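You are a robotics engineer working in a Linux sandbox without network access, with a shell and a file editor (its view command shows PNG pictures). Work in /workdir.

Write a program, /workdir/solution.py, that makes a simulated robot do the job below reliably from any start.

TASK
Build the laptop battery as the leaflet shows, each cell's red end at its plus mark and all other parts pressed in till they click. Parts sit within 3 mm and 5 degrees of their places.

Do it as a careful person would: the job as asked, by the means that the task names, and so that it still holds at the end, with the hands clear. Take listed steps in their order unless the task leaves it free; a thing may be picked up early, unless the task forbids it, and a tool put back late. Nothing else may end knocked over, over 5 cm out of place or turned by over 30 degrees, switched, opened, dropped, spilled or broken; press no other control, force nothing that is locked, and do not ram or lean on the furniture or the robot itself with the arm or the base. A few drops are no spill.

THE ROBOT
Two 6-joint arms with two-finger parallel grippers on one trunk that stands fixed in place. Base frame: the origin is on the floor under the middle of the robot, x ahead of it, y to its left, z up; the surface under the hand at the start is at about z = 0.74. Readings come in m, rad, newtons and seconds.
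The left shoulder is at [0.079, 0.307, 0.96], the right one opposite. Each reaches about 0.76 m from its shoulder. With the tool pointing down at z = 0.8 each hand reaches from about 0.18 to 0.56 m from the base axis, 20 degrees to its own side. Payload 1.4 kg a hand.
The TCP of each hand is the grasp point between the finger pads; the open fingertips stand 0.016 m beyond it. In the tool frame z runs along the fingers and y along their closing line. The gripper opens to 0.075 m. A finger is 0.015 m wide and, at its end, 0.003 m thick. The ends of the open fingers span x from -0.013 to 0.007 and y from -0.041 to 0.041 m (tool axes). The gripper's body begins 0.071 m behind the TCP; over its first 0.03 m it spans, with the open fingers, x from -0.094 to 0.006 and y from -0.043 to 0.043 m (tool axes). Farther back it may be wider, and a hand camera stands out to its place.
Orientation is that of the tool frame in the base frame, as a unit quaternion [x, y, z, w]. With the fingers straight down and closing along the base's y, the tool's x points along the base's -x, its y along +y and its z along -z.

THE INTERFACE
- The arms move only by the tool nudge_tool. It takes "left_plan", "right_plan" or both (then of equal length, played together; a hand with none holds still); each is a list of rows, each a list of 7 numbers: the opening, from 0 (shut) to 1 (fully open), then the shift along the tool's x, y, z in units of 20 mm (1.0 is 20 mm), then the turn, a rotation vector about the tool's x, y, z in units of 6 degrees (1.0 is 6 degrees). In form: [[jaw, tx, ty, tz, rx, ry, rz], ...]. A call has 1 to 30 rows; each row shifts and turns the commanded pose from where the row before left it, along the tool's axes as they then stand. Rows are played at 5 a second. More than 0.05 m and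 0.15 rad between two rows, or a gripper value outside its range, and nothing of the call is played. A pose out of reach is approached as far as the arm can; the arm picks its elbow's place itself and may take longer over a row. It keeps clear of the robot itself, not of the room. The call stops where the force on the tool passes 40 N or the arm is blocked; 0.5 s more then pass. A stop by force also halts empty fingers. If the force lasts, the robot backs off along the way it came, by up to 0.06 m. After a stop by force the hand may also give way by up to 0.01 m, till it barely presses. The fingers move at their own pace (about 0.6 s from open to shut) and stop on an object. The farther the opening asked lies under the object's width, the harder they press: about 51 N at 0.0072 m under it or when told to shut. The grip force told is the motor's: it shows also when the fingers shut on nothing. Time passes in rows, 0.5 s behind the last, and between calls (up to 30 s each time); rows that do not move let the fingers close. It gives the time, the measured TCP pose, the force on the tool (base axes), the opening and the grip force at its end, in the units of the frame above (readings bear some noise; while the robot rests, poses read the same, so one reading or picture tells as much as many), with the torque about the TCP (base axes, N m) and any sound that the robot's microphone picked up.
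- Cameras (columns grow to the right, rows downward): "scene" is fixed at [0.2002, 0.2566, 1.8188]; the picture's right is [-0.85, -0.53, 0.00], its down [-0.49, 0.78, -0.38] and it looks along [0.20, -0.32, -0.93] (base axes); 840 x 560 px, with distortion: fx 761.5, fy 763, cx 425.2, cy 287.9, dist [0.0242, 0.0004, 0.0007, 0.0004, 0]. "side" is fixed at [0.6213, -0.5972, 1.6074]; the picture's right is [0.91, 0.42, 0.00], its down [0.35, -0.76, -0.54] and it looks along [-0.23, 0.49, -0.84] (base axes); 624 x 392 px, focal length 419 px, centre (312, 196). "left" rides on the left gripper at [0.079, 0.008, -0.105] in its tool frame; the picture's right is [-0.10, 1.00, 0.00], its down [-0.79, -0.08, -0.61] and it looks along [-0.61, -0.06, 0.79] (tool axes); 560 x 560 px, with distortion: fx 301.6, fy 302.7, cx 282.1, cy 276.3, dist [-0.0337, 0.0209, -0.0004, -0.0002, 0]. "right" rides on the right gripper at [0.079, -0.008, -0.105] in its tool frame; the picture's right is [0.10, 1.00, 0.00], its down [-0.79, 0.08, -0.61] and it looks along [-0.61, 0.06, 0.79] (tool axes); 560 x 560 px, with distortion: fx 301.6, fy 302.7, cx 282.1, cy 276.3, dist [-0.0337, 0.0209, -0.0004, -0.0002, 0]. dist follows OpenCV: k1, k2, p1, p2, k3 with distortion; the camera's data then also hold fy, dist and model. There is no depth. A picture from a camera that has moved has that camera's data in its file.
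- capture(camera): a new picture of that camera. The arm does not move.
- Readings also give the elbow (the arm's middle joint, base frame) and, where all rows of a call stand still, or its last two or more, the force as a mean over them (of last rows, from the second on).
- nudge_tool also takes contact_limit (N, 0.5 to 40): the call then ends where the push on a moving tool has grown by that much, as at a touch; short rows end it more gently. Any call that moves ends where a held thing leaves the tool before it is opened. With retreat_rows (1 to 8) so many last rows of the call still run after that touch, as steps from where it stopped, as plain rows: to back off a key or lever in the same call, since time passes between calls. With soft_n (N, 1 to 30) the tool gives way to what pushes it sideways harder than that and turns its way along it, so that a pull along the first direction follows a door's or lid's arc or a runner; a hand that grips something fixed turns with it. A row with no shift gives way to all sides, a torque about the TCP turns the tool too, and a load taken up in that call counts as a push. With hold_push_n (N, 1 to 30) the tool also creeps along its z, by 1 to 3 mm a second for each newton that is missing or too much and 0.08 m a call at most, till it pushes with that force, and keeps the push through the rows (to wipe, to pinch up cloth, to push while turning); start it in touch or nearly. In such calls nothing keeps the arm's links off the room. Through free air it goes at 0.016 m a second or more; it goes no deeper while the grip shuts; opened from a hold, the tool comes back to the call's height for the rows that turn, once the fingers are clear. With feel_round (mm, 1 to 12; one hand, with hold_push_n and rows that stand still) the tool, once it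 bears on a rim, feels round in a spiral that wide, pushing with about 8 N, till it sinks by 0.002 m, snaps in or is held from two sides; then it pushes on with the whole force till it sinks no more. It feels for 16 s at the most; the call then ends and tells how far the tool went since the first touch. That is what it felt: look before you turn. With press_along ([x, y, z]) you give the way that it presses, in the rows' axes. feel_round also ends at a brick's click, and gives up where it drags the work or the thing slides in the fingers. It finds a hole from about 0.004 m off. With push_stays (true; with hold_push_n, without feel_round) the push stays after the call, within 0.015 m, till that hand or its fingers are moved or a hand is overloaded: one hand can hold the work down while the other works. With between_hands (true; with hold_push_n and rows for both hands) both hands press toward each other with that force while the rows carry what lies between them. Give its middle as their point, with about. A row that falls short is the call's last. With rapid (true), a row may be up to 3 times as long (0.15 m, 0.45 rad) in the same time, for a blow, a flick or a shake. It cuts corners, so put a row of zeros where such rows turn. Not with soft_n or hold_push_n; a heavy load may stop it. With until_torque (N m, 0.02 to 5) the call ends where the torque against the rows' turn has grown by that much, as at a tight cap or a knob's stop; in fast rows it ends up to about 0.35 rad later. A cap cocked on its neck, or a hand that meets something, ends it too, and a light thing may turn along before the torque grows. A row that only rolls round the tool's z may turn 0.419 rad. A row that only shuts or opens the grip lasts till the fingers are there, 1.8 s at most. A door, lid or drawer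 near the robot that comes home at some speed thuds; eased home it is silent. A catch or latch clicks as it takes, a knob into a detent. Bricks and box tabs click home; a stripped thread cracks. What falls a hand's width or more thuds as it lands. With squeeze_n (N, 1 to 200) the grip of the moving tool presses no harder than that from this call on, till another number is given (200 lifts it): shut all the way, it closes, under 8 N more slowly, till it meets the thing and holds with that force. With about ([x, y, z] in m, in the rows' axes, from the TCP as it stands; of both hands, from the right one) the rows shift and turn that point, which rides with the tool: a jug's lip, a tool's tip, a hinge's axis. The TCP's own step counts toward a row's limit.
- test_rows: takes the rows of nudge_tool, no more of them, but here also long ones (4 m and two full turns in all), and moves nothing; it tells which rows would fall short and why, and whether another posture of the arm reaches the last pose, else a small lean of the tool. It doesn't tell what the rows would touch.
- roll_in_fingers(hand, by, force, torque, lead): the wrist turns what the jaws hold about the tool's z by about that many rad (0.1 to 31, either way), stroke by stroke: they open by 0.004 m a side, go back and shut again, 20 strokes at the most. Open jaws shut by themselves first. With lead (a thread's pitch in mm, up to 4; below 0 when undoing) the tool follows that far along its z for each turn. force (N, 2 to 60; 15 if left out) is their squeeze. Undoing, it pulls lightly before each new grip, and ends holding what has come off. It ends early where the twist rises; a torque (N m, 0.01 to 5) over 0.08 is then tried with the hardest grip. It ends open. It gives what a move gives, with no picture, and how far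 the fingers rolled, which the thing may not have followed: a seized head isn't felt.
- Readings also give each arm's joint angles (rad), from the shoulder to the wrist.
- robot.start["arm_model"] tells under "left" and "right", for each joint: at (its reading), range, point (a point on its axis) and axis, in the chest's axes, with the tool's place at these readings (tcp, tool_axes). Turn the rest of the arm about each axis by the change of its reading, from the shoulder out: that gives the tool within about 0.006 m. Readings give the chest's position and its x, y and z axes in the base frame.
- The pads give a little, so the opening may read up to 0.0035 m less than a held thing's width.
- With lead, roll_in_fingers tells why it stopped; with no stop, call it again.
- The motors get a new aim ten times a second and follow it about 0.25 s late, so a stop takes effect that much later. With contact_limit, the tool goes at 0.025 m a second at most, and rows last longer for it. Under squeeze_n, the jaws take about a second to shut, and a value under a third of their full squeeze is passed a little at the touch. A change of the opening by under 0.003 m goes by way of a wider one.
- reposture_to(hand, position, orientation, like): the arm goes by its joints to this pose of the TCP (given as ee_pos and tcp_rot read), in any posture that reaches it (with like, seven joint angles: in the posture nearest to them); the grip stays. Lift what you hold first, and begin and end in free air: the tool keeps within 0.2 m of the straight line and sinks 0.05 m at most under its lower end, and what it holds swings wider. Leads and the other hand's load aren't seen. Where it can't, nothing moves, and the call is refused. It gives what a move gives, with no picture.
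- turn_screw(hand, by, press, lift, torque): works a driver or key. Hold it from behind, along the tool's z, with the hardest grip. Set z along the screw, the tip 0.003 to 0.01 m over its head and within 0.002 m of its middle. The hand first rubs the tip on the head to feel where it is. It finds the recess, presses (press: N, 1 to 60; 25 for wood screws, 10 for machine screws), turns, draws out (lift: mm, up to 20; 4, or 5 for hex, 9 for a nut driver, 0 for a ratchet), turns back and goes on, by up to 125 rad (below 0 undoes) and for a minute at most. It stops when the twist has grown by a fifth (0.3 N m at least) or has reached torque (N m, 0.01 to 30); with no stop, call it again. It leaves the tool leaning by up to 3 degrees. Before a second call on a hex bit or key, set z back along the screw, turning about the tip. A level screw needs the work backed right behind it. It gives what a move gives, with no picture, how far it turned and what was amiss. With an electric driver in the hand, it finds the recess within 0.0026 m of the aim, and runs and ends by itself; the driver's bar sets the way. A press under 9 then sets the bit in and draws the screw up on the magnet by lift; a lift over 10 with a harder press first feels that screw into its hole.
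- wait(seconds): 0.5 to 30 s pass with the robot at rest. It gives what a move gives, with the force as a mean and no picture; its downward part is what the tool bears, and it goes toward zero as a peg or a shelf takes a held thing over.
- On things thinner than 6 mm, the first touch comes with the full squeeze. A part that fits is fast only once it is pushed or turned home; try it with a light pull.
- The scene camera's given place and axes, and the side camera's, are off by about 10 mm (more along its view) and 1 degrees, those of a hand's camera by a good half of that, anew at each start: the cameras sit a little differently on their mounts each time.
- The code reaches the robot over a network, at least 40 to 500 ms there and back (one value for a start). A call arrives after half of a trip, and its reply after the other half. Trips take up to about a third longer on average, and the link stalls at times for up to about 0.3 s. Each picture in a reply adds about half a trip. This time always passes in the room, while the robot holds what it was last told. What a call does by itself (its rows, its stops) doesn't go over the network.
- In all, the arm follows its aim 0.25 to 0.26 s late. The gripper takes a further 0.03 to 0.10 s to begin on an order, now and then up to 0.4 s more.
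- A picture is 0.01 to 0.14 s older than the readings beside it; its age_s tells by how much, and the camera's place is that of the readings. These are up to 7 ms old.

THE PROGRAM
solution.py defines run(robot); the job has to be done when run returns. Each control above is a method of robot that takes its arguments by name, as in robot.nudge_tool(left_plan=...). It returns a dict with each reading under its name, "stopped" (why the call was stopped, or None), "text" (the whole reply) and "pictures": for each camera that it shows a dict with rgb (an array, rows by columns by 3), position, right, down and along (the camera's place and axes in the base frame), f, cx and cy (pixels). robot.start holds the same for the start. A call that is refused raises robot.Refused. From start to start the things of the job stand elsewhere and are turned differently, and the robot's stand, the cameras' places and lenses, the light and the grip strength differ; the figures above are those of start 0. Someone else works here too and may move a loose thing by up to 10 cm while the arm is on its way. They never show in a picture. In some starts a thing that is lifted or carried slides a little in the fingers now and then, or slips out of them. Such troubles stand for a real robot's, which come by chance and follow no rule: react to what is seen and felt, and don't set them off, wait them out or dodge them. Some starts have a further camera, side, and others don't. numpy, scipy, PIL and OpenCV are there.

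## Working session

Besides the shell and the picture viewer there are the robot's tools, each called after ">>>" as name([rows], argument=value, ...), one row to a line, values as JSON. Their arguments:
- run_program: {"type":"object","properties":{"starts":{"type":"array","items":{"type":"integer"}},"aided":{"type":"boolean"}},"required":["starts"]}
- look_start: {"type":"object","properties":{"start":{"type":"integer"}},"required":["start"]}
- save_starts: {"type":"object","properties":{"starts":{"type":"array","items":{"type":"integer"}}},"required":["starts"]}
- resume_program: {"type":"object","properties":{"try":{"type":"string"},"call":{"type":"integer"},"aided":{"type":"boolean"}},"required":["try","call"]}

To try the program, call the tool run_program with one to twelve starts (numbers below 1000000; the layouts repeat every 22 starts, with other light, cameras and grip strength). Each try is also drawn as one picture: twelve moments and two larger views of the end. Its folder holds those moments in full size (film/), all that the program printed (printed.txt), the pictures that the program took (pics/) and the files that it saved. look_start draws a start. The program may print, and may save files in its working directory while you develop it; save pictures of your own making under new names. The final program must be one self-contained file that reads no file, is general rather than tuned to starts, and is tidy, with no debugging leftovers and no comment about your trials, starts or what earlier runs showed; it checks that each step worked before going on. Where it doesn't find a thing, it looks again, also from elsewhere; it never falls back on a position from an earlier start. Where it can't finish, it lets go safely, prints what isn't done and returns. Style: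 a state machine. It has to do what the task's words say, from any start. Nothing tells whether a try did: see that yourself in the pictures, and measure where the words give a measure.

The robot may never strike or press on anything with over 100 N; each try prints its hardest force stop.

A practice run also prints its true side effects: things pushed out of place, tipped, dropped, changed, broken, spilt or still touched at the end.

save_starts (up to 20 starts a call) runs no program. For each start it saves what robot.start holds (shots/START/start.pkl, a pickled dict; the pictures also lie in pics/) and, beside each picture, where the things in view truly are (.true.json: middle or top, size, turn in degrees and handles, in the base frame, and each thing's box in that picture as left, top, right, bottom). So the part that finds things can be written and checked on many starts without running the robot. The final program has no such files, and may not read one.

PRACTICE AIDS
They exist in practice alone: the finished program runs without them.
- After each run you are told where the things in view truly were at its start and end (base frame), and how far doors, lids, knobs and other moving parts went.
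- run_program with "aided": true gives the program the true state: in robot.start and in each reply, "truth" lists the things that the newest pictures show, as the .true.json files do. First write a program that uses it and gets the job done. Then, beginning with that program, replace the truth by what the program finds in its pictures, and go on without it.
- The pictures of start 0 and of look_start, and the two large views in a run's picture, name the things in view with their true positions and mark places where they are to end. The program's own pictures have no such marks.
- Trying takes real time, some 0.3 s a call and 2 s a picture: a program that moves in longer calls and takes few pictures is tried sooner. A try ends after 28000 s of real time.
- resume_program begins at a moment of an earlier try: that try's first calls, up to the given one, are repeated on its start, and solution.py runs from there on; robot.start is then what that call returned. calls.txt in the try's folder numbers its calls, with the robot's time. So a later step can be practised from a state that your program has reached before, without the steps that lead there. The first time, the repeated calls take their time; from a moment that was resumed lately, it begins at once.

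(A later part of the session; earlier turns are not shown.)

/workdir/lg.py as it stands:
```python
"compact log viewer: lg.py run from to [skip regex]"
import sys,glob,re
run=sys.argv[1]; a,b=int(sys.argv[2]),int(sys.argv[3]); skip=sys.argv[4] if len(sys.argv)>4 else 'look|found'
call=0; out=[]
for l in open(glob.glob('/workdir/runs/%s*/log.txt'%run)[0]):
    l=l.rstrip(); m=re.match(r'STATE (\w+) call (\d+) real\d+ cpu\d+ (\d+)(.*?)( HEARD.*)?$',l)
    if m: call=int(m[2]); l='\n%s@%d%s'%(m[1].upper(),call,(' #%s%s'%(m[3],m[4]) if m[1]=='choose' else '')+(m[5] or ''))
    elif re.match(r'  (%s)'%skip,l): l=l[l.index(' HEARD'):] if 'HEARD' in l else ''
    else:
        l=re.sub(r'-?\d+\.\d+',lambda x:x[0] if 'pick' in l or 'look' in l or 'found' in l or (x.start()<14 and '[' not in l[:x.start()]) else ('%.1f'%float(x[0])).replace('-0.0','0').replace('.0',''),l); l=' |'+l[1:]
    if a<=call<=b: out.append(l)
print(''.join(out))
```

>>> run_program(starts=[54,55,56,57,58,59,60,61,62,63], aided=true)

```text
start 54: the program ran to its end; ended at 1013 s after 460 calls; force stops 0; side effects: none; picture: runs/044_start54/film.png
truly, at the start (base frame, m): green cell middle [0.218, 0.112, 0.749], turned -120.0 degrees; green cell middle [0.283, 0.319, 0.752], turned -107.0 degrees; green cell middle [0.334, 0.275, 0.753], turned -90.0 degrees; green cell middle [0.386, 0.234, 0.752], turned 118.0 degrees; green cell middle [0.521, 0.323, 0.749], turned 15.0 degrees; green cell middle [0.513, 0.251, 0.749], turned 79.0 degrees; orange contact plate middle [0.543, 0.182, 0.749], turned 169.0 degrees; orange contact plate middle [0.234, -0.021, 0.749], turned 119.0 degrees; orange contact plate middle [0.592, -0.181, 0.749], turned -82.0 degrees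; orange contact plate middle [0.536, -0.149, 0.749], turned 154.0 degrees; green protection board middle [0.253, -0.091, 0.748], turned 145.0 degrees; white connector block middle [0.211, 0.052, 0.749], turned -158.0 degrees; blue charge gauge middle [0.349, -0.14, 0.748], turned -94.0 degrees; yellow heat sensor middle [0.183, -0.055, 0.748], turned 99.0 degrees; black battery lid middle [0.469, 0.07, 0.749], turned -91.0 degrees; red locking tab middle [0.299, -0.175, 0.748], turned 150.0 degrees
truly, at the end (base frame, m): green cell middle [0.218, 0.112, 0.749], turned -120.0 degrees; green cell middle [0.283, 0.319, 0.752], turned -107.0 degrees; green cell middle [0.334, 0.275, 0.753], turned -90.0 degrees; green cell middle [0.386, 0.234, 0.752], turned 118.0 degrees; green cell middle [0.521, 0.323, 0.749], turned 15.0 degrees; green cell middle [0.513, 0.251, 0.749], turned 79.0 degrees; orange contact plate middle [0.355, 0.158, 0.758], turned 90.0 degrees; orange contact plate middle [0.355, -0.057, 0.758], turned 91.0 degrees; orange contact plate middle [0.355, 0.086, 0.758], turned -90.0 degrees; orange contact plate middle [0.355, 0.015, 0.758], turned 89.0 degrees; green protection board middle [0.381, 0.114, 0.757], turned 90.0 degrees; white connector block middle [0.211, 0.052, 0.749], turned -158.0 degrees; blue charge gauge middle [0.349, -0.14, 0.748], turned -94.0 degrees; yellow heat sensor middle [0.183, -0.055, 0.748], turned 99.0 degrees; black battery lid middle [0.469, 0.07, 0.749], turned -91.0 degrees; red locking tab middle [0.299, -0.175, 0.748], turned 150.0 degrees
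Giving up: the connector block would not go in.
Not done: connector block, charge gauge, heat sensor, cell, cell, cell, cell, cell, cell, lid, locking tab, locking tab, grey pad, grey pad
fitted 5 calls 460 real 1273

start 55: the program ran to its end; ended at 2118 s after 1087 calls; force stops 0; side effects: none; picture: runs/044_start55/film.png
truly, at the start (base frame, m): green cell middle [0.365, 0.028, 0.749], turned -40.0 degrees; green cell middle [0.436, 0.084, 0.749], turned 122.0 degrees; green cell middle [0.454, 0.194, 0.754], turned -151.0 degrees; green cell middle [0.526, 0.175, 0.753], turned -90.0 degrees; green cell middle [0.568, 0.195, 0.753], turned -90.0 degrees; green cell middle [0.631, 0.209, 0.753], turned 59.0 degrees; orange contact plate middle [0.568, -0.12, 0.749], turned 18.0 degrees; orange contact plate middle [0.415, -0.196, 0.749], turned -17.0 degrees; orange contact plate middle [0.461, -0.267, 0.749], turned -88.0 degrees; orange contact plate middle [0.725, -0.183, 0.749], turned 133.0 degrees; green protection board middle [0.339, 0.231, 0.748], turned -158.0 degrees; white connector block middle [0.421, -0.339, 0.749], turned 168.0 degrees; blue charge gauge middle [0.567, -0.245, 0.748], turned 84.0 degrees; yellow heat sensor middle [0.415, -0.12, 0.748], turned 16.0 degrees; black battery lid middle [0.648, -0.005, 0.749], turned -100.0 degrees; red locking tab middle [0.356, -0.137, 0.748], turned -121.0 degrees
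truly, at the end (base frame, m): green cell middle [0.515, -0.123, 0.758], turned -90.0 degrees; green cell middle [0.493, -0.122, 0.758], turned -90.0 degrees; green cell middle [0.494, -0.05, 0.758], turned -90.0 degrees; green cell middle [0.515, -0.051, 0.758], turned -90.0 degrees; green cell middle [0.493, 0.021, 0.758], turned -90.0 degrees; orange contact plate middle [0.504, -0.015, 0.758], turned -90.0 degrees; orange contact plate middle [0.504, -0.158, 0.758], turned -90.0 degrees; orange contact plate middle [0.504, -0.087, 0.758], turned -90.0 degrees; orange contact plate middle [0.504, 0.056, 0.758], turned 90.0 degrees; green protection board middle [0.531, 0.013, 0.757], turned -90.0 degrees; white connector block middle [0.531, -0.057, 0.758], turned -90.0 degrees; blue charge gauge middle [0.531, -0.103, 0.758], turned -91.0 degrees; yellow heat sensor middle [0.531, -0.141, 0.758], turned -91.0 degrees; black battery lid middle [0.509, -0.05, 0.765], turned -90.0 degrees; red locking tab middle [0.509, -0.176, 0.757], turned 90.0 degrees; grey rubber foot middle [0.683, -0.279, 0.744], turned 100.0 degrees
Giving up: the grey pad would not go in.
Not done: grey pad
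fitted 18 calls 1087 real 2314

start 56: the program ran to its end; ended at 1327 s after 853 calls; force stops 0; side effects: none; picture: runs/044_start56/film.png
truly, at the start (base frame, m): green cell middle [0.262, 0.203, 0.749], turned 28.0 degrees; green cell middle [0.342, 0.275, 0.753], turned -90.0 degrees; green cell middle [0.384, 0.275, 0.753], turned -90.0 degrees; green cell middle [0.426, 0.275, 0.753], turned -90.0 degrees; green cell middle [0.468, 0.275, 0.753], turned -90.0 degrees; green cell middle [0.6, 0.338, 0.749], turned -36.0 degrees; orange contact plate middle [0.509, -0.23, 0.749], turned 31.0 degrees; orange contact plate middle [0.484, 0.187, 0.749], turned 163.0 degrees; orange contact plate middle [0.264, 0.061, 0.749], turned -25.0 degrees; orange contact plate middle [0.509, -0.131, 0.753], turned 98.0 degrees; green protection board middle [0.473, 0.013, 0.748], turned 96.0 degrees; white connector block middle [0.258, -0.025, 0.749], turned 75.0 degrees; blue charge gauge middle [0.342, -0.193, 0.748], turned -55.0 degrees; yellow heat sensor middle [0.324, 0.079, 0.748], turned 32.0 degrees; black battery lid middle [0.554, 0.094, 0.749], turned -81.0 degrees; red locking tab middle [0.412, -0.198, 0.748], turned 116.0 degrees
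truly, at the end (base frame, m): green cell middle [0.415, 0.051, 0.758], turned -90.0 degrees; green cell middle [0.416, 0.122, 0.758], turned -91.0 degrees; green cell middle [0.394, 0.05, 0.758], turned -91.0 degrees; green cell middle [0.393, -0.022, 0.758], turned -91.0 degrees; green cell middle [0.415, -0.022, 0.758], turned -90.0 degrees; green cell middle [0.394, 0.121, 0.758], turned -90.0 degrees; orange contact plate middle [0.405, 0.085, 0.758], turned -90.0 degrees; orange contact plate middle [0.404, -0.058, 0.758], turned -91.0 degrees; green protection board middle [0.432, 0.113, 0.757], turned 89.0 degrees; white connector block middle [0.431, 0.043, 0.758], turned 90.0 degrees; blue charge gauge middle [0.431, -0.003, 0.758], turned 89.0 degrees; yellow heat sensor middle [0.431, -0.04, 0.758], turned 90.0 degrees; black battery lid middle [0.41, 0.05, 0.765], turned -91.0 degrees; red locking tab middle [0.409, -0.076, 0.757], turned 89.0 degrees; grey rubber foot middle [0.403, -0.042, 0.776], turned -90.0 degrees; red locking tab middle [0.411, 0.175, 0.757], turned 89.0 degrees
The battery is built.
fitted 19 calls 853 real 1645

start 57: the program ran to its end; ended at 1576 s after 1048 calls; force stops 0; side effects: none; picture: runs/044_start57/film.png
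truly, at the start (base frame, m): green cell middle [0.348, 0.312, 0.749], turned 111.0 degrees; green cell middle [0.412, 0.226, 0.752], turned -66.0 degrees; green cell middle [0.459, 0.34, 0.749], turned 165.0 degrees; green cell middle [0.474, 0.239, 0.752], turned -66.0 degrees; green cell middle [0.568, 0.275, 0.753], turned -90.0 degrees; green cell middle [0.63, 0.346, 0.749], turned -21.0 degrees; orange contact plate middle [0.361, -0.126, 0.749], turned -91.0 degrees; orange contact plate middle [0.747, -0.208, 0.749], turned 18.0 degrees; orange contact plate middle [0.473, -0.133, 0.749], turned 105.0 degrees; orange contact plate middle [0.569, -0.006, 0.749], turned 137.0 degrees; green protection board middle [0.358, -0.247, 0.748], turned -2.0 degrees; white connector block middle [0.429, 0.014, 0.749], turned 73.0 degrees; blue charge gauge middle [0.523, -0.136, 0.748], turned 60.0 degrees; yellow heat sensor middle [0.333, 0.011, 0.748], turned 55.0 degrees; black battery lid middle [0.648, 0.096, 0.749], turned -82.0 degrees; red locking tab middle [0.477, -0.17, 0.748], turned 53.0 degrees
truly, at the end (base frame, m): green cell middle [0.348, 0.312, 0.749], turned 111.0 degrees; green cell middle [0.412, 0.226, 0.752], turned -66.0 degrees; green cell middle [0.459, 0.34, 0.749], turned 165.0 degrees; green cell middle [0.474, 0.239, 0.752], turned -66.0 degrees; green cell middle [0.568, 0.275, 0.753], turned -90.0 degrees; green cell middle [0.63, 0.346, 0.749], turned -21.0 degrees; orange contact plate middle [0.507, 0.015, 0.76], turned -88.0 degrees; orange contact plate middle [0.44, 0.089, 0.749], turned 1.0 degrees; orange contact plate middle [0.508, -0.057, 0.76], turned 92.0 degrees; orange contact plate middle [0.505, 0.086, 0.76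], turned -89.0 degrees; green protection board middle [0.358, -0.247, 0.748], turned -2.0 degrees; white connector block middle [0.429, 0.014, 0.749], turned 73.0 degrees; blue charge gauge middle [0.523, -0.136, 0.748], turned 60.0 degrees; yellow heat sensor middle [0.333, 0.011, 0.748], turned 55.0 degrees; black battery lid middle [0.648, 0.096, 0.749], turned -82.0 degrees; red locking tab middle [0.477, -0.17, 0.748], turned 53.0 degrees
Giving up: the contact plate would not go in.
Not done: contact plate, protection board, connector block, charge gauge, heat sensor, cell, cell, cell, cell, cell, cell, lid, locking tab, locking tab, grey pad, grey pad
fitted 3 calls 1048 real 1829

start 58: the program ran to its end; ended at 1367 s after 568 calls; force stops 0; side effects: none; picture: runs/044_start58/film.png
truly, at the start (base frame, m): green cell middle [0.23, 0.294, 0.749], turned 117.0 degrees; green cell middle [0.322, 0.133, 0.749], turned 145.0 degrees; green cell middle [0.365, 0.295, 0.754], turned 144.0 degrees; green cell middle [0.426, 0.275, 0.753], turned -90.0 degrees; green cell middle [0.492, 0.229, 0.752], turned -69.0 degrees; green cell middle [0.541, 0.345, 0.749], turned 63.0 degrees; orange contact plate middle [0.548, -0.224, 0.749], turned 138.0 degrees; orange contact plate middle [0.453, -0.231, 0.749], turned 92.0 degrees; orange contact plate middle [0.483, -0.102, 0.749], turned 76.0 degrees; orange contact plate middle [0.583, -0.003, 0.749], turned -146.0 degrees; green protection board middle [0.386, -0.143, 0.748], turned -165.0 degrees; white connector block middle [0.367, -0.23, 0.749], turned -8.0 degrees; blue charge gauge middle [0.219, 0.161, 0.748], turned 8.0 degrees; yellow heat sensor middle [0.27, 0.209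, 0.748], turned -151.0 degrees; black battery lid middle [0.504, 0.055, 0.749], turned -100.0 degrees; red locking tab middle [0.332, 0.012, 0.748], turned 75.0 degrees
truly, at the end (base frame, m): green cell middle [0.23, 0.294, 0.749], turned 117.0 degrees; green cell middle [0.322, 0.133, 0.749], turned 145.0 degrees; green cell middle [0.365, 0.295, 0.754], turned 144.0 degrees; green cell middle [0.426, 0.275, 0.753], turned -90.0 degrees; green cell middle [0.492, 0.229, 0.752], turned -69.0 degrees; green cell middle [0.541, 0.345, 0.749], turned 63.0 degrees; orange contact plate middle [0.404, 0.085, 0.758], turned 90.0 degrees; orange contact plate middle [0.405, -0.058, 0.758], turned 90.0 degrees; orange contact plate middle [0.405, 0.014, 0.758], turned 90.0 degrees; orange contact plate middle [0.404, 0.157, 0.758], turned -89.0 degrees; green protection board middle [0.431, 0.114, 0.757], turned -90.0 degrees; white connector block middle [0.431, 0.044, 0.758], turned 90.0 degrees; blue charge gauge middle [0.219, 0.161, 0.748], turned 8.0 degrees; yellow heat sensor middle [0.27, 0.209, 0.748], turned -151.0 degrees; black battery lid middle [0.504, 0.055, 0.749], turned -100.0 degrees; red locking tab middle [0.332, 0.012, 0.748], turned 75.0 degrees
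Giving up: the charge gauge would not go in.
Not done: charge gauge, heat sensor, cell, cell, cell, cell, cell, cell, lid, locking tab, locking tab, grey pad, grey pad
fitted 6 calls 568 real 1528

start 59: the program ran to its end; ended at 932 s after 416 calls; force stops 0; side effects: none; picture: runs/044_start59/film.png
truly, at the start (base frame, m): green cell middle [0.236, 0.343, 0.749], turned 150.0 degrees; green cell middle [0.208, 0.17, 0.749], turned 55.0 degrees; green cell middle [0.319, 0.289, 0.754], turned -49.0 degrees; green cell middle [0.376, 0.275, 0.753], turned -90.0 degrees; green cell middle [0.418, 0.275, 0.753], turned -90.0 degrees; green cell middle [0.478, 0.294, 0.754], turned 5.0 degrees; orange contact plate middle [0.48, -0.232, 0.749], turned -79.0 degrees; orange contact plate middle [0.251, -0.124, 0.749], turned -41.0 degrees; orange contact plate middle [0.276, 0.037, 0.749], turned 12.0 degrees; orange contact plate middle [0.245, -0.209, 0.749], turned 78.0 degrees; green protection board middle [0.188, 0.065, 0.748], turned 106.0 degrees; white connector block middle [0.427, -0.168, 0.749], turned -95.0 degrees; blue charge gauge middle [0.32, -0.159, 0.748], turned 173.0 degrees; yellow heat sensor middle [0.278, 0.176, 0.748], turned -99.0 degrees; black battery lid middle [0.508, 0.05, 0.749], turned -69.0 degrees; red locking tab middle [0.272, 0.125, 0.748], turned 41.0 degrees
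truly, at the end (base frame, m): green cell middle [0.236, 0.343, 0.749], turned 150.0 degrees; green cell middle [0.208, 0.17, 0.749], turned 55.0 degrees; green cell middle [0.319, 0.289, 0.754], turned -49.0 degrees; green cell middle [0.376, 0.275, 0.753], turned -90.0 degrees; green cell middle [0.418, 0.275, 0.753], turned -90.0 degrees; green cell middle [0.478, 0.294, 0.754], turned 5.0 degrees; orange contact plate middle [0.355, 0.086, 0.758], turned -90.0 degrees; orange contact plate middle [0.354, 0.015, 0.758], turned -90.0 degrees; orange contact plate middle [0.354, -0.057, 0.758], turned 91.0 degrees; orange contact plate middle [0.433, 0.01, 0.742], turned -13.0 degrees; green protection board middle [0.188, 0.065, 0.748], turned 106.0 degrees; white connector block middle [0.427, -0.168, 0.749], turned -95.0 degrees; blue charge gauge middle [0.322, -0.161, 0.748], turned 174.0 degrees; yellow heat sensor middle [0.278, 0.176, 0.748], turned -99.0 degrees; black battery lid middle [0.508, 0.05, 0.749], turned -69.0 degrees; red locking tab middle [0.272, 0.125, 0.748], turned 41.0 degrees
Giving up: the contact plate would not go in.
Not done: contact plate, protection board, connector block, charge gauge, heat sensor, cell, cell, cell, cell, cell, cell, lid, locking tab, locking tab, grey pad, grey pad
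fitted 3 calls 416 real 1090

start 60: the program ran to its end; ended at 1584 s after 968 calls; force stops 0; side effects: none; picture: runs/044_start60/film.png
truly, at the start (base frame, m): green cell middle [0.372, 0.023, 0.749], turned 163.0 degrees; green cell middle [0.442, 0.125, 0.753], turned -90.0 degrees; green cell middle [0.484, 0.125, 0.753], turned -90.0 degrees; green cell middle [0.551, 0.168, 0.752], turned -40.0 degrees; green cell middle [0.651, 0.164, 0.749], turned -79.0 degrees; green cell middle [0.677, 0.137, 0.749], turned -106.0 degrees; orange contact plate middle [0.68, 0.078, 0.749], turned 113.0 degrees; orange contact plate middle [0.416, -0.133, 0.749], turned 43.0 degrees; orange contact plate middle [0.569, -0.187, 0.749], turned 43.0 degrees; orange contact plate middle [0.367, -0.176, 0.749], turned 110.0 degrees; green protection board middle [0.344, 0.114, 0.748], turned -114.0 degrees; white connector block middle [0.561, -0.288, 0.749], turned 106.0 degrees; blue charge gauge middle [0.358, -0.102, 0.748], turned -146.0 degrees; yellow heat sensor middle [0.381, 0.181, 0.748], turned -158.0 degrees; black battery lid middle [0.63, -0.065, 0.749], turned -90.0 degrees; red locking tab middle [0.35, -0.26, 0.748], turned -21.0 degrees
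truly, at the end (base frame, m): green cell middle [0.516, -0.172, 0.758], turned -90.0 degrees; green cell middle [0.494, -0.171, 0.758], turned -90.0 degrees; green cell middle [0.516, -0.1, 0.758], turned -90.0 degrees; green cell middle [0.494, -0.1, 0.758], turned -90.0 degrees; green cell middle [0.516, -0.029, 0.758], turned -90.0 degrees; green cell middle [0.495, -0.029, 0.758], turned -90.0 degrees; orange contact plate middle [0.506, 0.007, 0.758], turned 90.0 degrees; orange contact plate middle [0.505, -0.207, 0.758], turned 90.0 degrees; orange contact plate middle [0.505, -0.064, 0.758], turned 89.0 degrees; orange contact plate middle [0.505, -0.136, 0.758], turned 89.0 degrees; green protection board middle [0.532, -0.036, 0.757], turned -90.0 degrees; white connector block middle [0.532, -0.106, 0.758], turned -91.0 degrees; blue charge gauge middle [0.532, -0.152, 0.758], turned 90.0 degrees; yellow heat sensor middle [0.531, -0.19, 0.758], turned -90.0 degrees; black battery lid middle [0.51, -0.1, 0.765], turned -90.0 degrees; red locking tab middle [0.51, -0.226, 0.757], turned -90.0 degrees
The battery is built.
fitted 19 calls 968 real 1849

start 61: the program ran to its end; ended at 1488 s after 954 calls; force stops 0; side effects: none; picture: runs/044_start61/film.png
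truly, at the start (base frame, m): green cell middle [0.242, 0.227, 0.749], turned -80.0 degrees; green cell middle [0.322, 0.225, 0.753], turned -98.0 degrees; green cell middle [0.384, 0.225, 0.753], turned -90.0 degrees; green cell middle [0.426, 0.225, 0.753], turned -90.0 degrees; green cell middle [0.501, 0.276, 0.749], turned -10.0 degrees; green cell middle [0.549, 0.169, 0.749], turned 21.0 degrees; orange contact plate middle [0.469, -0.272, 0.749], turned 14.0 degrees; orange contact plate middle [0.304, -0.028, 0.749], turned 147.0 degrees; orange contact plate middle [0.325, -0.089, 0.749], turned -56.0 degrees; orange contact plate middle [0.25, -0.135, 0.749], turned -12.0 degrees; green protection board middle [0.277, 0.287, 0.748], turned -4.0 degrees; white connector block middle [0.422, -0.273, 0.749], turned -96.0 degrees; blue charge gauge middle [0.301, -0.26, 0.748], turned 80.0 degrees; yellow heat sensor middle [0.285, -0.145, 0.748], turned 39.0 degrees; black battery lid middle [0.53, 0.035, 0.749], turned -90.0 degrees; red locking tab middle [0.241, -0.081, 0.748], turned -49.0 degrees
truly, at the end (base frame, m): green cell middle [0.416, 0.071, 0.758], turned -90.0 degrees; green cell middle [0.417, -0.072, 0.758], turned -90.0 degrees; green cell middle [0.417, -0.001, 0.758], turned -90.0 degrees; green cell middle [0.395, 0.0, 0.758], turned -90.0 degrees; green cell middle [0.395, -0.073, 0.758], turned -90.0 degrees; green cell middle [0.394, 0.071, 0.758], turned -90.0 degrees; orange contact plate middle [0.405, -0.036, 0.758], turned 91.0 degrees; orange contact plate middle [0.405, -0.108, 0.758], turned -90.0 degrees; orange contact plate middle [0.405, 0.035, 0.758], turned 90.0 degrees; green protection board middle [0.432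, 0.063, 0.757], turned 90.0 degrees; white connector block middle [0.432, -0.007, 0.758], turned -90.0 degrees; blue charge gauge middle [0.432, -0.053, 0.758], turned 90.0 degrees; yellow heat sensor middle [0.432, -0.091, 0.758], turned 90.0 degrees; black battery lid middle [0.411, -0.001, 0.765], turned -90.0 degrees; red locking tab middle [0.411, 0.125, 0.757], turned 91.0 degrees; grey rubber foot middle [0.405, -0.093, 0.776], turned 91.0 degrees
The battery is built.
fitted 19 calls 954 real 1847

start 62: the program ran to its end; ended at 1462 s after 837 calls; force stops 0; side effects: none; picture: runs/044_start62/film.png
truly, at the start (base frame, m): green cell middle [0.297, 0.306, 0.749], turned 103.0 degrees; green cell middle [0.39, 0.347, 0.749], turned 10.0 degrees; green cell middle [0.434, 0.275, 0.753], turned -90.0 degrees; green cell middle [0.476, 0.275, 0.753], turned -90.0 degrees; green cell middle [0.518, 0.275, 0.753], turned -90.0 degrees; green cell middle [0.625, 0.303, 0.749], turned -60.0 degrees; orange contact plate middle [0.313, -0.022, 0.749], turned 132.0 degrees; orange contact plate middle [0.569, 0.202, 0.749], turned 41.0 degrees; orange contact plate middle [0.519, -0.195, 0.749], turned 26.0 degrees; orange contact plate middle [0.463, -0.143, 0.749], turned 112.0 degrees; green protection board middle [0.372, -0.085, 0.748], turned 57.0 degrees; white connector block middle [0.376, 0.142, 0.749], turned -123.0 degrees; blue charge gauge middle [0.362, 0.203, 0.748], turned -4.0 degrees; yellow heat sensor middle [0.524, -0.111, 0.748], turned 103.0 degrees; black battery lid middle [0.556, 0.051, 0.749], turned -77.0 degrees; red locking tab middle [0.471, -0.234, 0.748], turned 47.0 degrees
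truly, at the end (base frame, m): green cell middle [0.466, 0.121, 0.758], turned -90.0 degrees; green cell middle [0.445, 0.05, 0.758], turned -90.0 degrees; green cell middle [0.466, -0.022, 0.758], turned -90.0 degrees; green cell middle [0.444, -0.023, 0.758], turned -90.0 degrees; green cell middle [0.467, 0.05, 0.758], turned -90.0 degrees; green cell middle [0.444, 0.122, 0.758], turned -90.0 degrees; orange contact plate middle [0.455, -0.058, 0.758], turned 90.0 degrees; orange contact plate middle [0.455, 0.014, 0.758], turned 90.0 degrees; green protection board middle [0.482, 0.113, 0.757], turned 90.0 degrees; white connector block middle [0.482, 0.043, 0.758], turned -90.0 degrees; blue charge gauge middle [0.482, -0.003, 0.758], turned -90.0 degrees; black battery lid middle [0.461, 0.049, 0.765], turned -90.0 degrees; red locking tab middle [0.461, 0.175, 0.757], turned 90.0 degrees; grey rubber foot middle [0.454, -0.043, 0.776], turned 90.0 degrees; red locking tab middle [0.46, -0.076, 0.757], turned 90.0 degrees; grey rubber foot middle [0.455, 0.141, 0.776], turned 90.0 degrees
The battery is built.
fitted 19 calls 837 real 1719

start 63: the program ran to its end; ended at 1636 s after 975 calls; force stops 1, the hardest at 47 N; side effects: none; picture: runs/044_start63/film.png
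truly, at the start (base frame, m): green cell middle [0.35, 0.345, 0.753], turned -89.0 degrees; green cell middle [0.392, 0.325, 0.753], turned -90.0 degrees; green cell middle [0.434, 0.325, 0.753], turned -90.0 degrees; green cell middle [0.476, 0.325, 0.753], turned -90.0 degrees; green cell middle [0.518, 0.325, 0.753], turned -90.0 degrees; green cell middle [0.501, 0.395, 0.749], turned -152.0 degrees; orange contact plate middle [0.36, 0.021, 0.749], turned -174.0 degrees; orange contact plate middle [0.486, 0.272, 0.749], turned 83.0 degrees; orange contact plate middle [0.389, -0.167, 0.749], turned -55.0 degrees; orange contact plate middle [0.477, -0.174, 0.749], turned 73.0 degrees; green protection board middle [0.352, -0.091, 0.748], turned -58.0 degrees; white connector block middle [0.329, -0.001, 0.749], turned -92.0 degrees; blue charge gauge middle [0.31, 0.214, 0.748], turned 155.0 degrees; yellow heat sensor middle [0.379, 0.135, 0.748], turned -40.0 degrees; black battery lid middle [0.58, 0.135, 0.749], turned -90.0 degrees; red locking tab middle [0.43, -0.098, 0.748], turned -116.0 degrees
truly, at the end (base frame, m): green cell middle [0.445, 0.171, 0.758], turned -90.0 degrees; green cell middle [0.466, 0.029, 0.758], turned -90.0 degrees; green cell middle [0.444, 0.1, 0.758], turned -90.0 degrees; green cell middle [0.445, 0.029, 0.758], turned -90.0 degrees; green cell middle [0.466, 0.1, 0.758], turned -90.0 degrees; green cell middle [0.467, 0.172, 0.758], turned -90.0 degrees; orange contact plate middle [0.455, -0.007, 0.758], turned -90.0 degrees; orange contact plate middle [0.455, 0.064, 0.758], turned 90.0 degrees; orange contact plate middle [0.455, 0.136, 0.758], turned 90.0 degrees; orange contact plate middle [0.455, 0.207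, 0.758], turned 90.0 degrees; green protection board middle [0.482, 0.164, 0.757], turned -90.0 degrees; white connector block middle [0.482, 0.094, 0.758], turned -91.0 degrees; blue charge gauge middle [0.482, 0.048, 0.758], turned 90.0 degrees; yellow heat sensor middle [0.482, 0.01, 0.758], turned -90.0 degrees; black battery lid middle [0.46, 0.099, 0.765], turned -90.0 degrees; red locking tab middle [0.461, 0.225, 0.757], turned -90.0 degrees
The battery is built.
fitted 19 calls 975 real 1913
```

```bash
cd /workdir; python ev.py 044 | cut -c1-900
```

```text
044_start54 | 1:plate@125 r | 2:plate@163 r6 | 3:plate@204 cost52 | 4:board@241 h1.9/0.7 r3 | 5:block@278 SEARC@284 SEARC@293 SEARC@302 SEARC@311 SEARC@320 SEARC@329 SEARC@338 SEARC@347 SEARC@356 SEARC@365 SEARC@374 SEARC@383 SEARC@392 SEARC@401 SEARC@410 SEARC@419 SEARC@428 SEARC@437 SEARC@446 SEARC@455 ABAND@459
044_start55 | 0:plate@0 r5 | 3:plate@183 stg56 SET_D@197 r3 ins | 4:board@256 r | 5:block@295 r | 6:gauge@335 POP r2 | 7:senso@376 MEND@376 a a r3 | 11:cell@518 h-2.4/0.5 SET_D@535 | 13:cell@599 POP t | 14:lid@640 MEND@640 a a POP p TAKE_@703 SET_D@718 MEND@729 a ins p | 15:tab@788 r2 | 16:tab@817 stg33 SET_D@834 | 17:pad@880 r4 | 18:pad@915 SEARC@915 SEARC@936 stg161 moved SEARC@958 SEARC@978 stg64 stg122 moved stg59 moved SEARC@1002 stg55 SEARC@1020 EMPTY SEARC@1047 stg109 SEARC@1066 stg113 stg109 moved SEARC@1077 stg121 ABAND@1085
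044_start56 | 0:plate@0 POP | 1:plate@126 r6 | 3:plate@195 r4 | 8:cell@380 Jolt('stopped in row 4 (left hand): the held thing left RECOV@397 SEARC@397 h-1.8/0.6 POP | 9:cell@424 MEND@424 a t a t POP | 10:cell@467 MEND@467 a t a t h1.1/0.2 | 14:lid@584 p p TAKE_@621 h-2.5/0.9 SET_D@638 ins p | 16:tab@729 stg34 SET_D@744
044_start57 | 0:plate@0 r | 2:plate@149 stg38 SET_D@165 | 3:plate@212 stg93 h-2.6/0.8 SET_D@228 stg95 moved SET_D@255 stg61 SET_D@280 r4 TAKE_@358 SET_D@370 ins r6 TAKE_@451 SET_D@465 ins r7 TAKE_@548 SET_D@561 ins r6 ins r5 TAKE_@658 SET_D@672 ins r TAKE_@750 SET_D@764 ins TAKE_@838 SET_D@852 ins TAKE_@928 SET_D@943 ins TAKE_@1023 SET_D@1036 ABAND@1046
044_start58 | 1:plate@117 r5 ins | 3:plate@201 stg46 SET_D@215 | 5:block@292 h-0.2/0.2 h-0.2/0.2 r3 | 6:gauge@331 SEARC@338 SEARC@348 SEARC@357 SEARC@366 SEARC@375 SEARC@386 SEARC@398 SEARC@410 SEARC@422 SEARC@434 SEARC@447 SEARC@459 SEARC@471 SEARC@484 SEARC@497 SEARC@510 SEARC@523 SEARC@535 SEARC@548 SEARC@561 ABAND@567
044_start59 | 0:plate@0 r5 ins | 3:plate@197 EMPTY SEARC@217 stg42 EMPTY SEARC@234 cost43 EMPTY SEARC@251 stg48 stg77 moved Jolt('the fingers do not get round the part') RECOV@267 stg86 EMPTY SEARC@284 stg116 SET_D@302 stg61 SEARC@318 stg95 moved SET_D@338 stg61 stg69 moved stg61 moved stg80 moved stg61 moved stg61 moved SEARC@372 stg95 moved SET_D@390 stg61 SEARC@407 ABAND@415
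044_start60 | 1:plate@113 r | 3:plate@183 stg57 h-2.5/1.0 SET_D@200 | 4:board@244 r7 ins r6 | 5:block@300 r | 7:senso@372 h2.7/0.8 r | 9:cell@438 POP | 10:cell@463 MEND@463 a t a t h-2.1/0.8 SET_D@499 | 11:cell@536 stg32 h-0.3/0.2 SET_D@552 h2.8/0.3 | 12:cell@587 stg46 h2.0/0.3 SET_D@601 h0.4/0.2 | 13:cell@640 stg47 SET_D@654 | 14:lid@690 cost44 p | 16:tab@771 stg48 SET_D@787 | 17:pad@835 EMPTY SEARC@850 h2.1/0.9 SET_D@872 | 18:pad@913 stg43 SET_D@929 r
044_start61 | 2:plate@155 r3 | 5:block@278 r | 6:gauge@309 r3 | 8:cell@378 h-3.8/0.9 SET_D@393 h-1.7/0.6 | 9:cell@429 h-2.0/0.6 POP | 10:cell@455 MEND@455 a t a t | 12:cell@522 h-1.8/0.5 SET_D@539 Jolt('stopped in row 4 (left hand): the held thing left RECOV@543 SEARC@543 ins POP | 13:cell@571 MEND@571 a t a t h2.0/0.6 | 14:lid@617 p p TAKE_@659 SET_D@674 Jolt('stopped in row 3 (right hand): the held thing lef RECOV@676 SEARC@676 POP SET_D@705 MEND@715 a a a a a ins p
044_start62 | 0:plate@0 r5 ins r | 1:plate@130 POP | 3:plate@216 stg32 SET_D@232 | 4:board@274 r3 | 7:senso@376 h2.2/0.8 r4 | 9:cell@451 POP | 10:cell@475 MEND@475 a t | 11:cell@511 POP | 12:cell@539 MEND@539 a t a t | 16:tab@686 stg30 SET_D@700 | 17:pad@742 r | 18:pad@771 stg52 h2.9/0.3 SET_D@789
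044_start63 | 0:plate@0 POP | 2:plate@157 stg30 SET_D@172 | 3:plate@214 astray22 h2.7/0.3 r7 ins r9 ins r10 ins r10 ins SET_D@296 ins | 5:block@376 r3 | 9:cell@530 POP | 10:cell@553 MEND@553 a t a t | 13:cell@664 h2.3/0.4 | 14:lid@693 Jolt('the fingers do not get round the part') RECOV@702 Jolt('stopped in row 23 (left hand): the force on the t POP RECOV@706 MEND@707 a a a p | 15:tab@782 SEARC@785 | 18:pad@893 stg92 h8.9/0.7 SET_D@908 POP POP
```

```bash
cd /workdir; for s in 54 58; do grep -m12 "found" runs/044_start$s/log.txt | cut -c1-230; done
```

```text
  found lid [0.836 0.466 0.060 1.000] [0.009 0.668 -0.002 1.000] [0.008 0.653 -0.013 1.000]
  found contact plate [0.875 0.541 0.169 1.000] [0.855 0.532 -0.160 1.000] [0.847 0.232 -0.030 1.000] [0.682 0.586 -0.191 1.000] [0.292 0.534 -0.146 1.000] [0.114 0.302 -0.182 1.000]
  found protection board [0.749 0.250 -0.100 1.000] [0.123 0.221 0.098 1.000] [0.080 0.507 0.247 1.000]
  found connector block [0.705 0.210 0.044 1.000] [0.139 0.352 -0.304 1.000] [0.109 0.325 0.334 1.000]
  found charge gauge [0.685 0.346 -0.148 1.000] [0.118 0.202 -0.367 1.000]
  found heat sensor [0.791 0.181 -0.063 1.000] [0.136 0.349 -0.418 1.000] [0.122 0.274 -0.430 1.000]
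  found cell [0.852 0.520 0.309 1.000] [0.686 0.218 0.103 1.000] [0.657 0.387 0.222 1.000] [0.650 0.334 0.263 1.000] [0.615 0.283 0.308 1.000] [0.568 0.514 0.238 1.000] [0.112 0.246 0.417 1.000] [0.053 0.249 0.387 1.000]
  found locking tab [0.886 0.455 -0.246 1.000] [0.842 0.295 -0.184 1.000]
  found grey pad [0.930 0.367 -0.213 1.000] [0.848 0.254 -0.217 1.000] [0.284 0.344 -0.339 1.000] [0.245 0.354 -0.274 1.000]
  found connector block [0.796 0.210 0.043 1.000] [0.078 0.404 0.243 0.000] [0.072 0.212 0.037 0.000]
  found connector block [0.733 0.210 0.043 1.000] [0.076 0.212 0.037 0.000] [0.065 0.275 0.247 0.000]
  found connector block [0.753 0.210 0.042 1.000] [0.076 0.410 0.250 0.000] [0.075 0.212 0.037 0.000]
  found lid [0.832 0.521 0.062 1.000] [0.005 0.754 -0.052 1.000] [0.002 0.742 -0.033 1.000]
  found contact plate [0.855 0.508 -0.094 1.000] [0.841 0.602 0.007 1.000] [0.755 0.484 -0.227 1.000] [0.674 0.580 -0.215 1.000] [0.049 0.356 0.006 1.000] [0.043 0.261 -0.002 1.000]
  found protection board [0.849 0.412 -0.139 1.000] [0.139 0.538 0.348 1.000] [0.095 0.344 0.142 1.000]
  found connector block [0.699 0.397 -0.226 1.000] [0.171 0.402 0.304 1.000] [0.108 0.556 -0.185 1.000]
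  found charge gauge [0.755 0.234 0.155 1.000] [0.125 0.296 -0.363 1.000] [0.102 0.442 -0.281 1.000]
  found heat sensor [0.724 0.282 0.206 1.000]
  found cell [0.726 0.504 0.236 1.000] [0.711 0.239 0.286 1.000] [0.704 0.548 0.350 1.000] [0.651 0.436 0.277 1.000] [0.641 0.374 0.293 1.000] [0.639 0.340 0.131 1.000] [0.112 0.298 0.423 1.000] [0.067 0.290 0.389 1.000]
  found locking tab [0.877 0.265 0.002 1.000] [0.856 0.352 0.011 1.000]
  found grey pad [0.860 0.323 -0.098 1.000] [0.782 0.251 0.129 1.000] [0.206 0.295 0.251 1.000] [0.191 0.560 -0.140 1.000]
  found charge gauge [0.686 0.234 0.155 1.000] [0.257 0.236 0.155 0.000] [0.203 0.236 0.155 0.000]
  found charge gauge [0.689 0.234 0.155 1.000] [0.099 0.263 0.021 0.000] [0.093 0.263 0.021 1.000]
  found charge gauge [0.744 0.234 0.155 1.000] [0.347 0.236 0.155 0.000] [0.264 0.236 0.155 0.000]
```

```bash
cd /workdir; python lg.py 044_start54 278 303 "look" | cut -c1-420; python lg.py 044_start58 331 350 "look" | cut -c1-420; cat ov.py; python ov.py 044_start54 280 284 && cp v/a.png v/b.png; ls runs/044_start58/o | awk -F. '$1>330&&$1<350' | tr '\n' ' '; ls runs/044_start54/o | awk -F. '$1>277&&$1<296' | tr '\n' ' '
```

```text
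TICK_OFF@278
CHOOSE@278 #5 connector block | pick left 3.3 direct [0.210 0.044 0.749] yaw 21 tilt 6 toolyaw 21 open 19.0 w 7.0 along -0
APPROACH@278 | locate 0.789 [-0.6 -1 1.8 1.1 0.9 0.3] | share 0.917
GRIP@281 | locate 0.0622 [-0.3 0.1 0.8 1.3 -0.4 -0.8] | share 0.34
SEARCH@284 | found connector block [0.796 0.210 0.043 1.000] [0.078 0.404 0.243 0.000] [0.072 0.212 0.037 0.000]
CHOOSE@288 #5 connector block | pick left 3.3 direct [0.210 0.043 0.749] yaw 21 tilt 6 toolyaw 21 open 19.0 w 7.0 along -0
APPROACH@288 | locate 0.623 [-0.3 0.4 2.1 1.2 1 0.3] | share 0.879
GRIP@290 | locate 0.0516 [-0.2 -0.5 0.6 1.1 -0.3 1.2] | share 0.309
SEARCH@293 | found connector block [0.733 0.210 0.043 1.000] [0.076 0.212 0.037 0.000] [0.065 0.275 0.247 0.000]
CHOOSE@297 #5 connector block | pick left 3.3 direct [0.210 0.043 0.749] yaw 22 tilt 6 toolyaw 22 open 19.0 w 7.0 along 0
APPROACH@297 | locate 0.777 [-0.1 0.3 2 1.6 0.8 -0.1] | share 0.891
GRIP@299 | locate 0.0357 [-0.3 -0.2 0.7 0.7 -0.4 0.5] | share 0.29
SEARCH@302 | found connector block [0.753 0.210 0.042 1.000] [0.076 0.410 0.250 0.000] [0.075 0.212 0.037 0.000]

TICK_OFF@331
CHOOSE@331 #6 charge gauge | pick right 4.13 direct [0.234 0.155 0.748] yaw 11 tilt 0 toolyaw 11 open 19.0 w 7.0 along -0
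APPROACH@331 | locate 0.408 [1.5 0.5 0.8 0 -0.9 -0.1] | share 0.806
GRIP@335 | locate 0 [0 0 0 0 0 0] | share 0
SEARCH@338 | found charge gauge [0.686 0.234 0.155 1.000] [0.257 0.236 0.155 0.000] [0.203 0.236 0.155 0.000]
CHOOSE@343 #6 charge gauge | pick left 5.5 direct [0.234 0.155 0.748] yaw 10 tilt 0 toolyaw 10 open 19.0 w 7.0 along 0
APPROACH@343 | locate 0.857 [-0.2 0.2 1.6 0.2 0.6 0.5] | share 0.932
GRIP@345 | locate 0 [0.2 0.5 0 0 0 0] | share 0
SEARCH@348 | found charge gauge [0.689 0.234 0.155 1.000] [0.099 0.263 0.021 0.000] [0.093 0.263 0.021 1.000]
import sys,cv2,glob,numpy as np
run=sys.argv[1]; nums=sys.argv[2:]; ims=[]; S=int(__import__('os').environ.get('S',440))
for n in nums:
    f=glob.glob('/workdir/runs/%s*/o/%04d.jpg'%(run,int(n)))[0]; im=cv2.imread(f); 
    c=__import__('os').environ.get('C')
    if c: x0,y0,w=map(int,c.split(',')); im=im[y0:y0+w,x0:x0+w]
    im=cv2.resize(im,(S,S),interpolation=cv2.INTER_AREA); cv2.putText(im,n,(5,18),0,0.6,(0,255,255),2); ims.append(im)
cols=min(len(ims),1330//S)
while len(ims)%cols: ims.append(ims[0]*0)
cv2.imwrite('/workdir/v/a.png',np.vstack([np.hstack(ims[i:i+cols]) for i in range(0,len(ims),cols)]))
0335.jpg 0337.jpg 0345.jpg 0347.jpg 0281.jpg 0283.jpg 0290.jpg 0292.jpg Traceback (most recent call last):
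  File "/workdir/ov.py", line 4, in <module>
    f=glob.glob('/workdir/runs/%s*/o/%04d.jpg'%(run,int(n)))[0]; im=cv2.imread(f);
      ~~~~~~~~~~~~~~~~~~~~~~~~~~~~~~~~~~~~~~~~~~~~~~~~~~~~~~^^^
IndexError: list index out of range
```

```bash
cd /workdir; S=330 python ov.py 044_start54 281 283 290 292 && cp v/a.png v/b.png; S=330 python ov.py 044_start58 335 337 345 347; python -c "
import cv2,numpy as np
cv2.imwrite('v/a.png',np.vstack([cv2.imread('v/b.png'),cv2.imread('v/a.png')]))"
```

```text
(no output)
```

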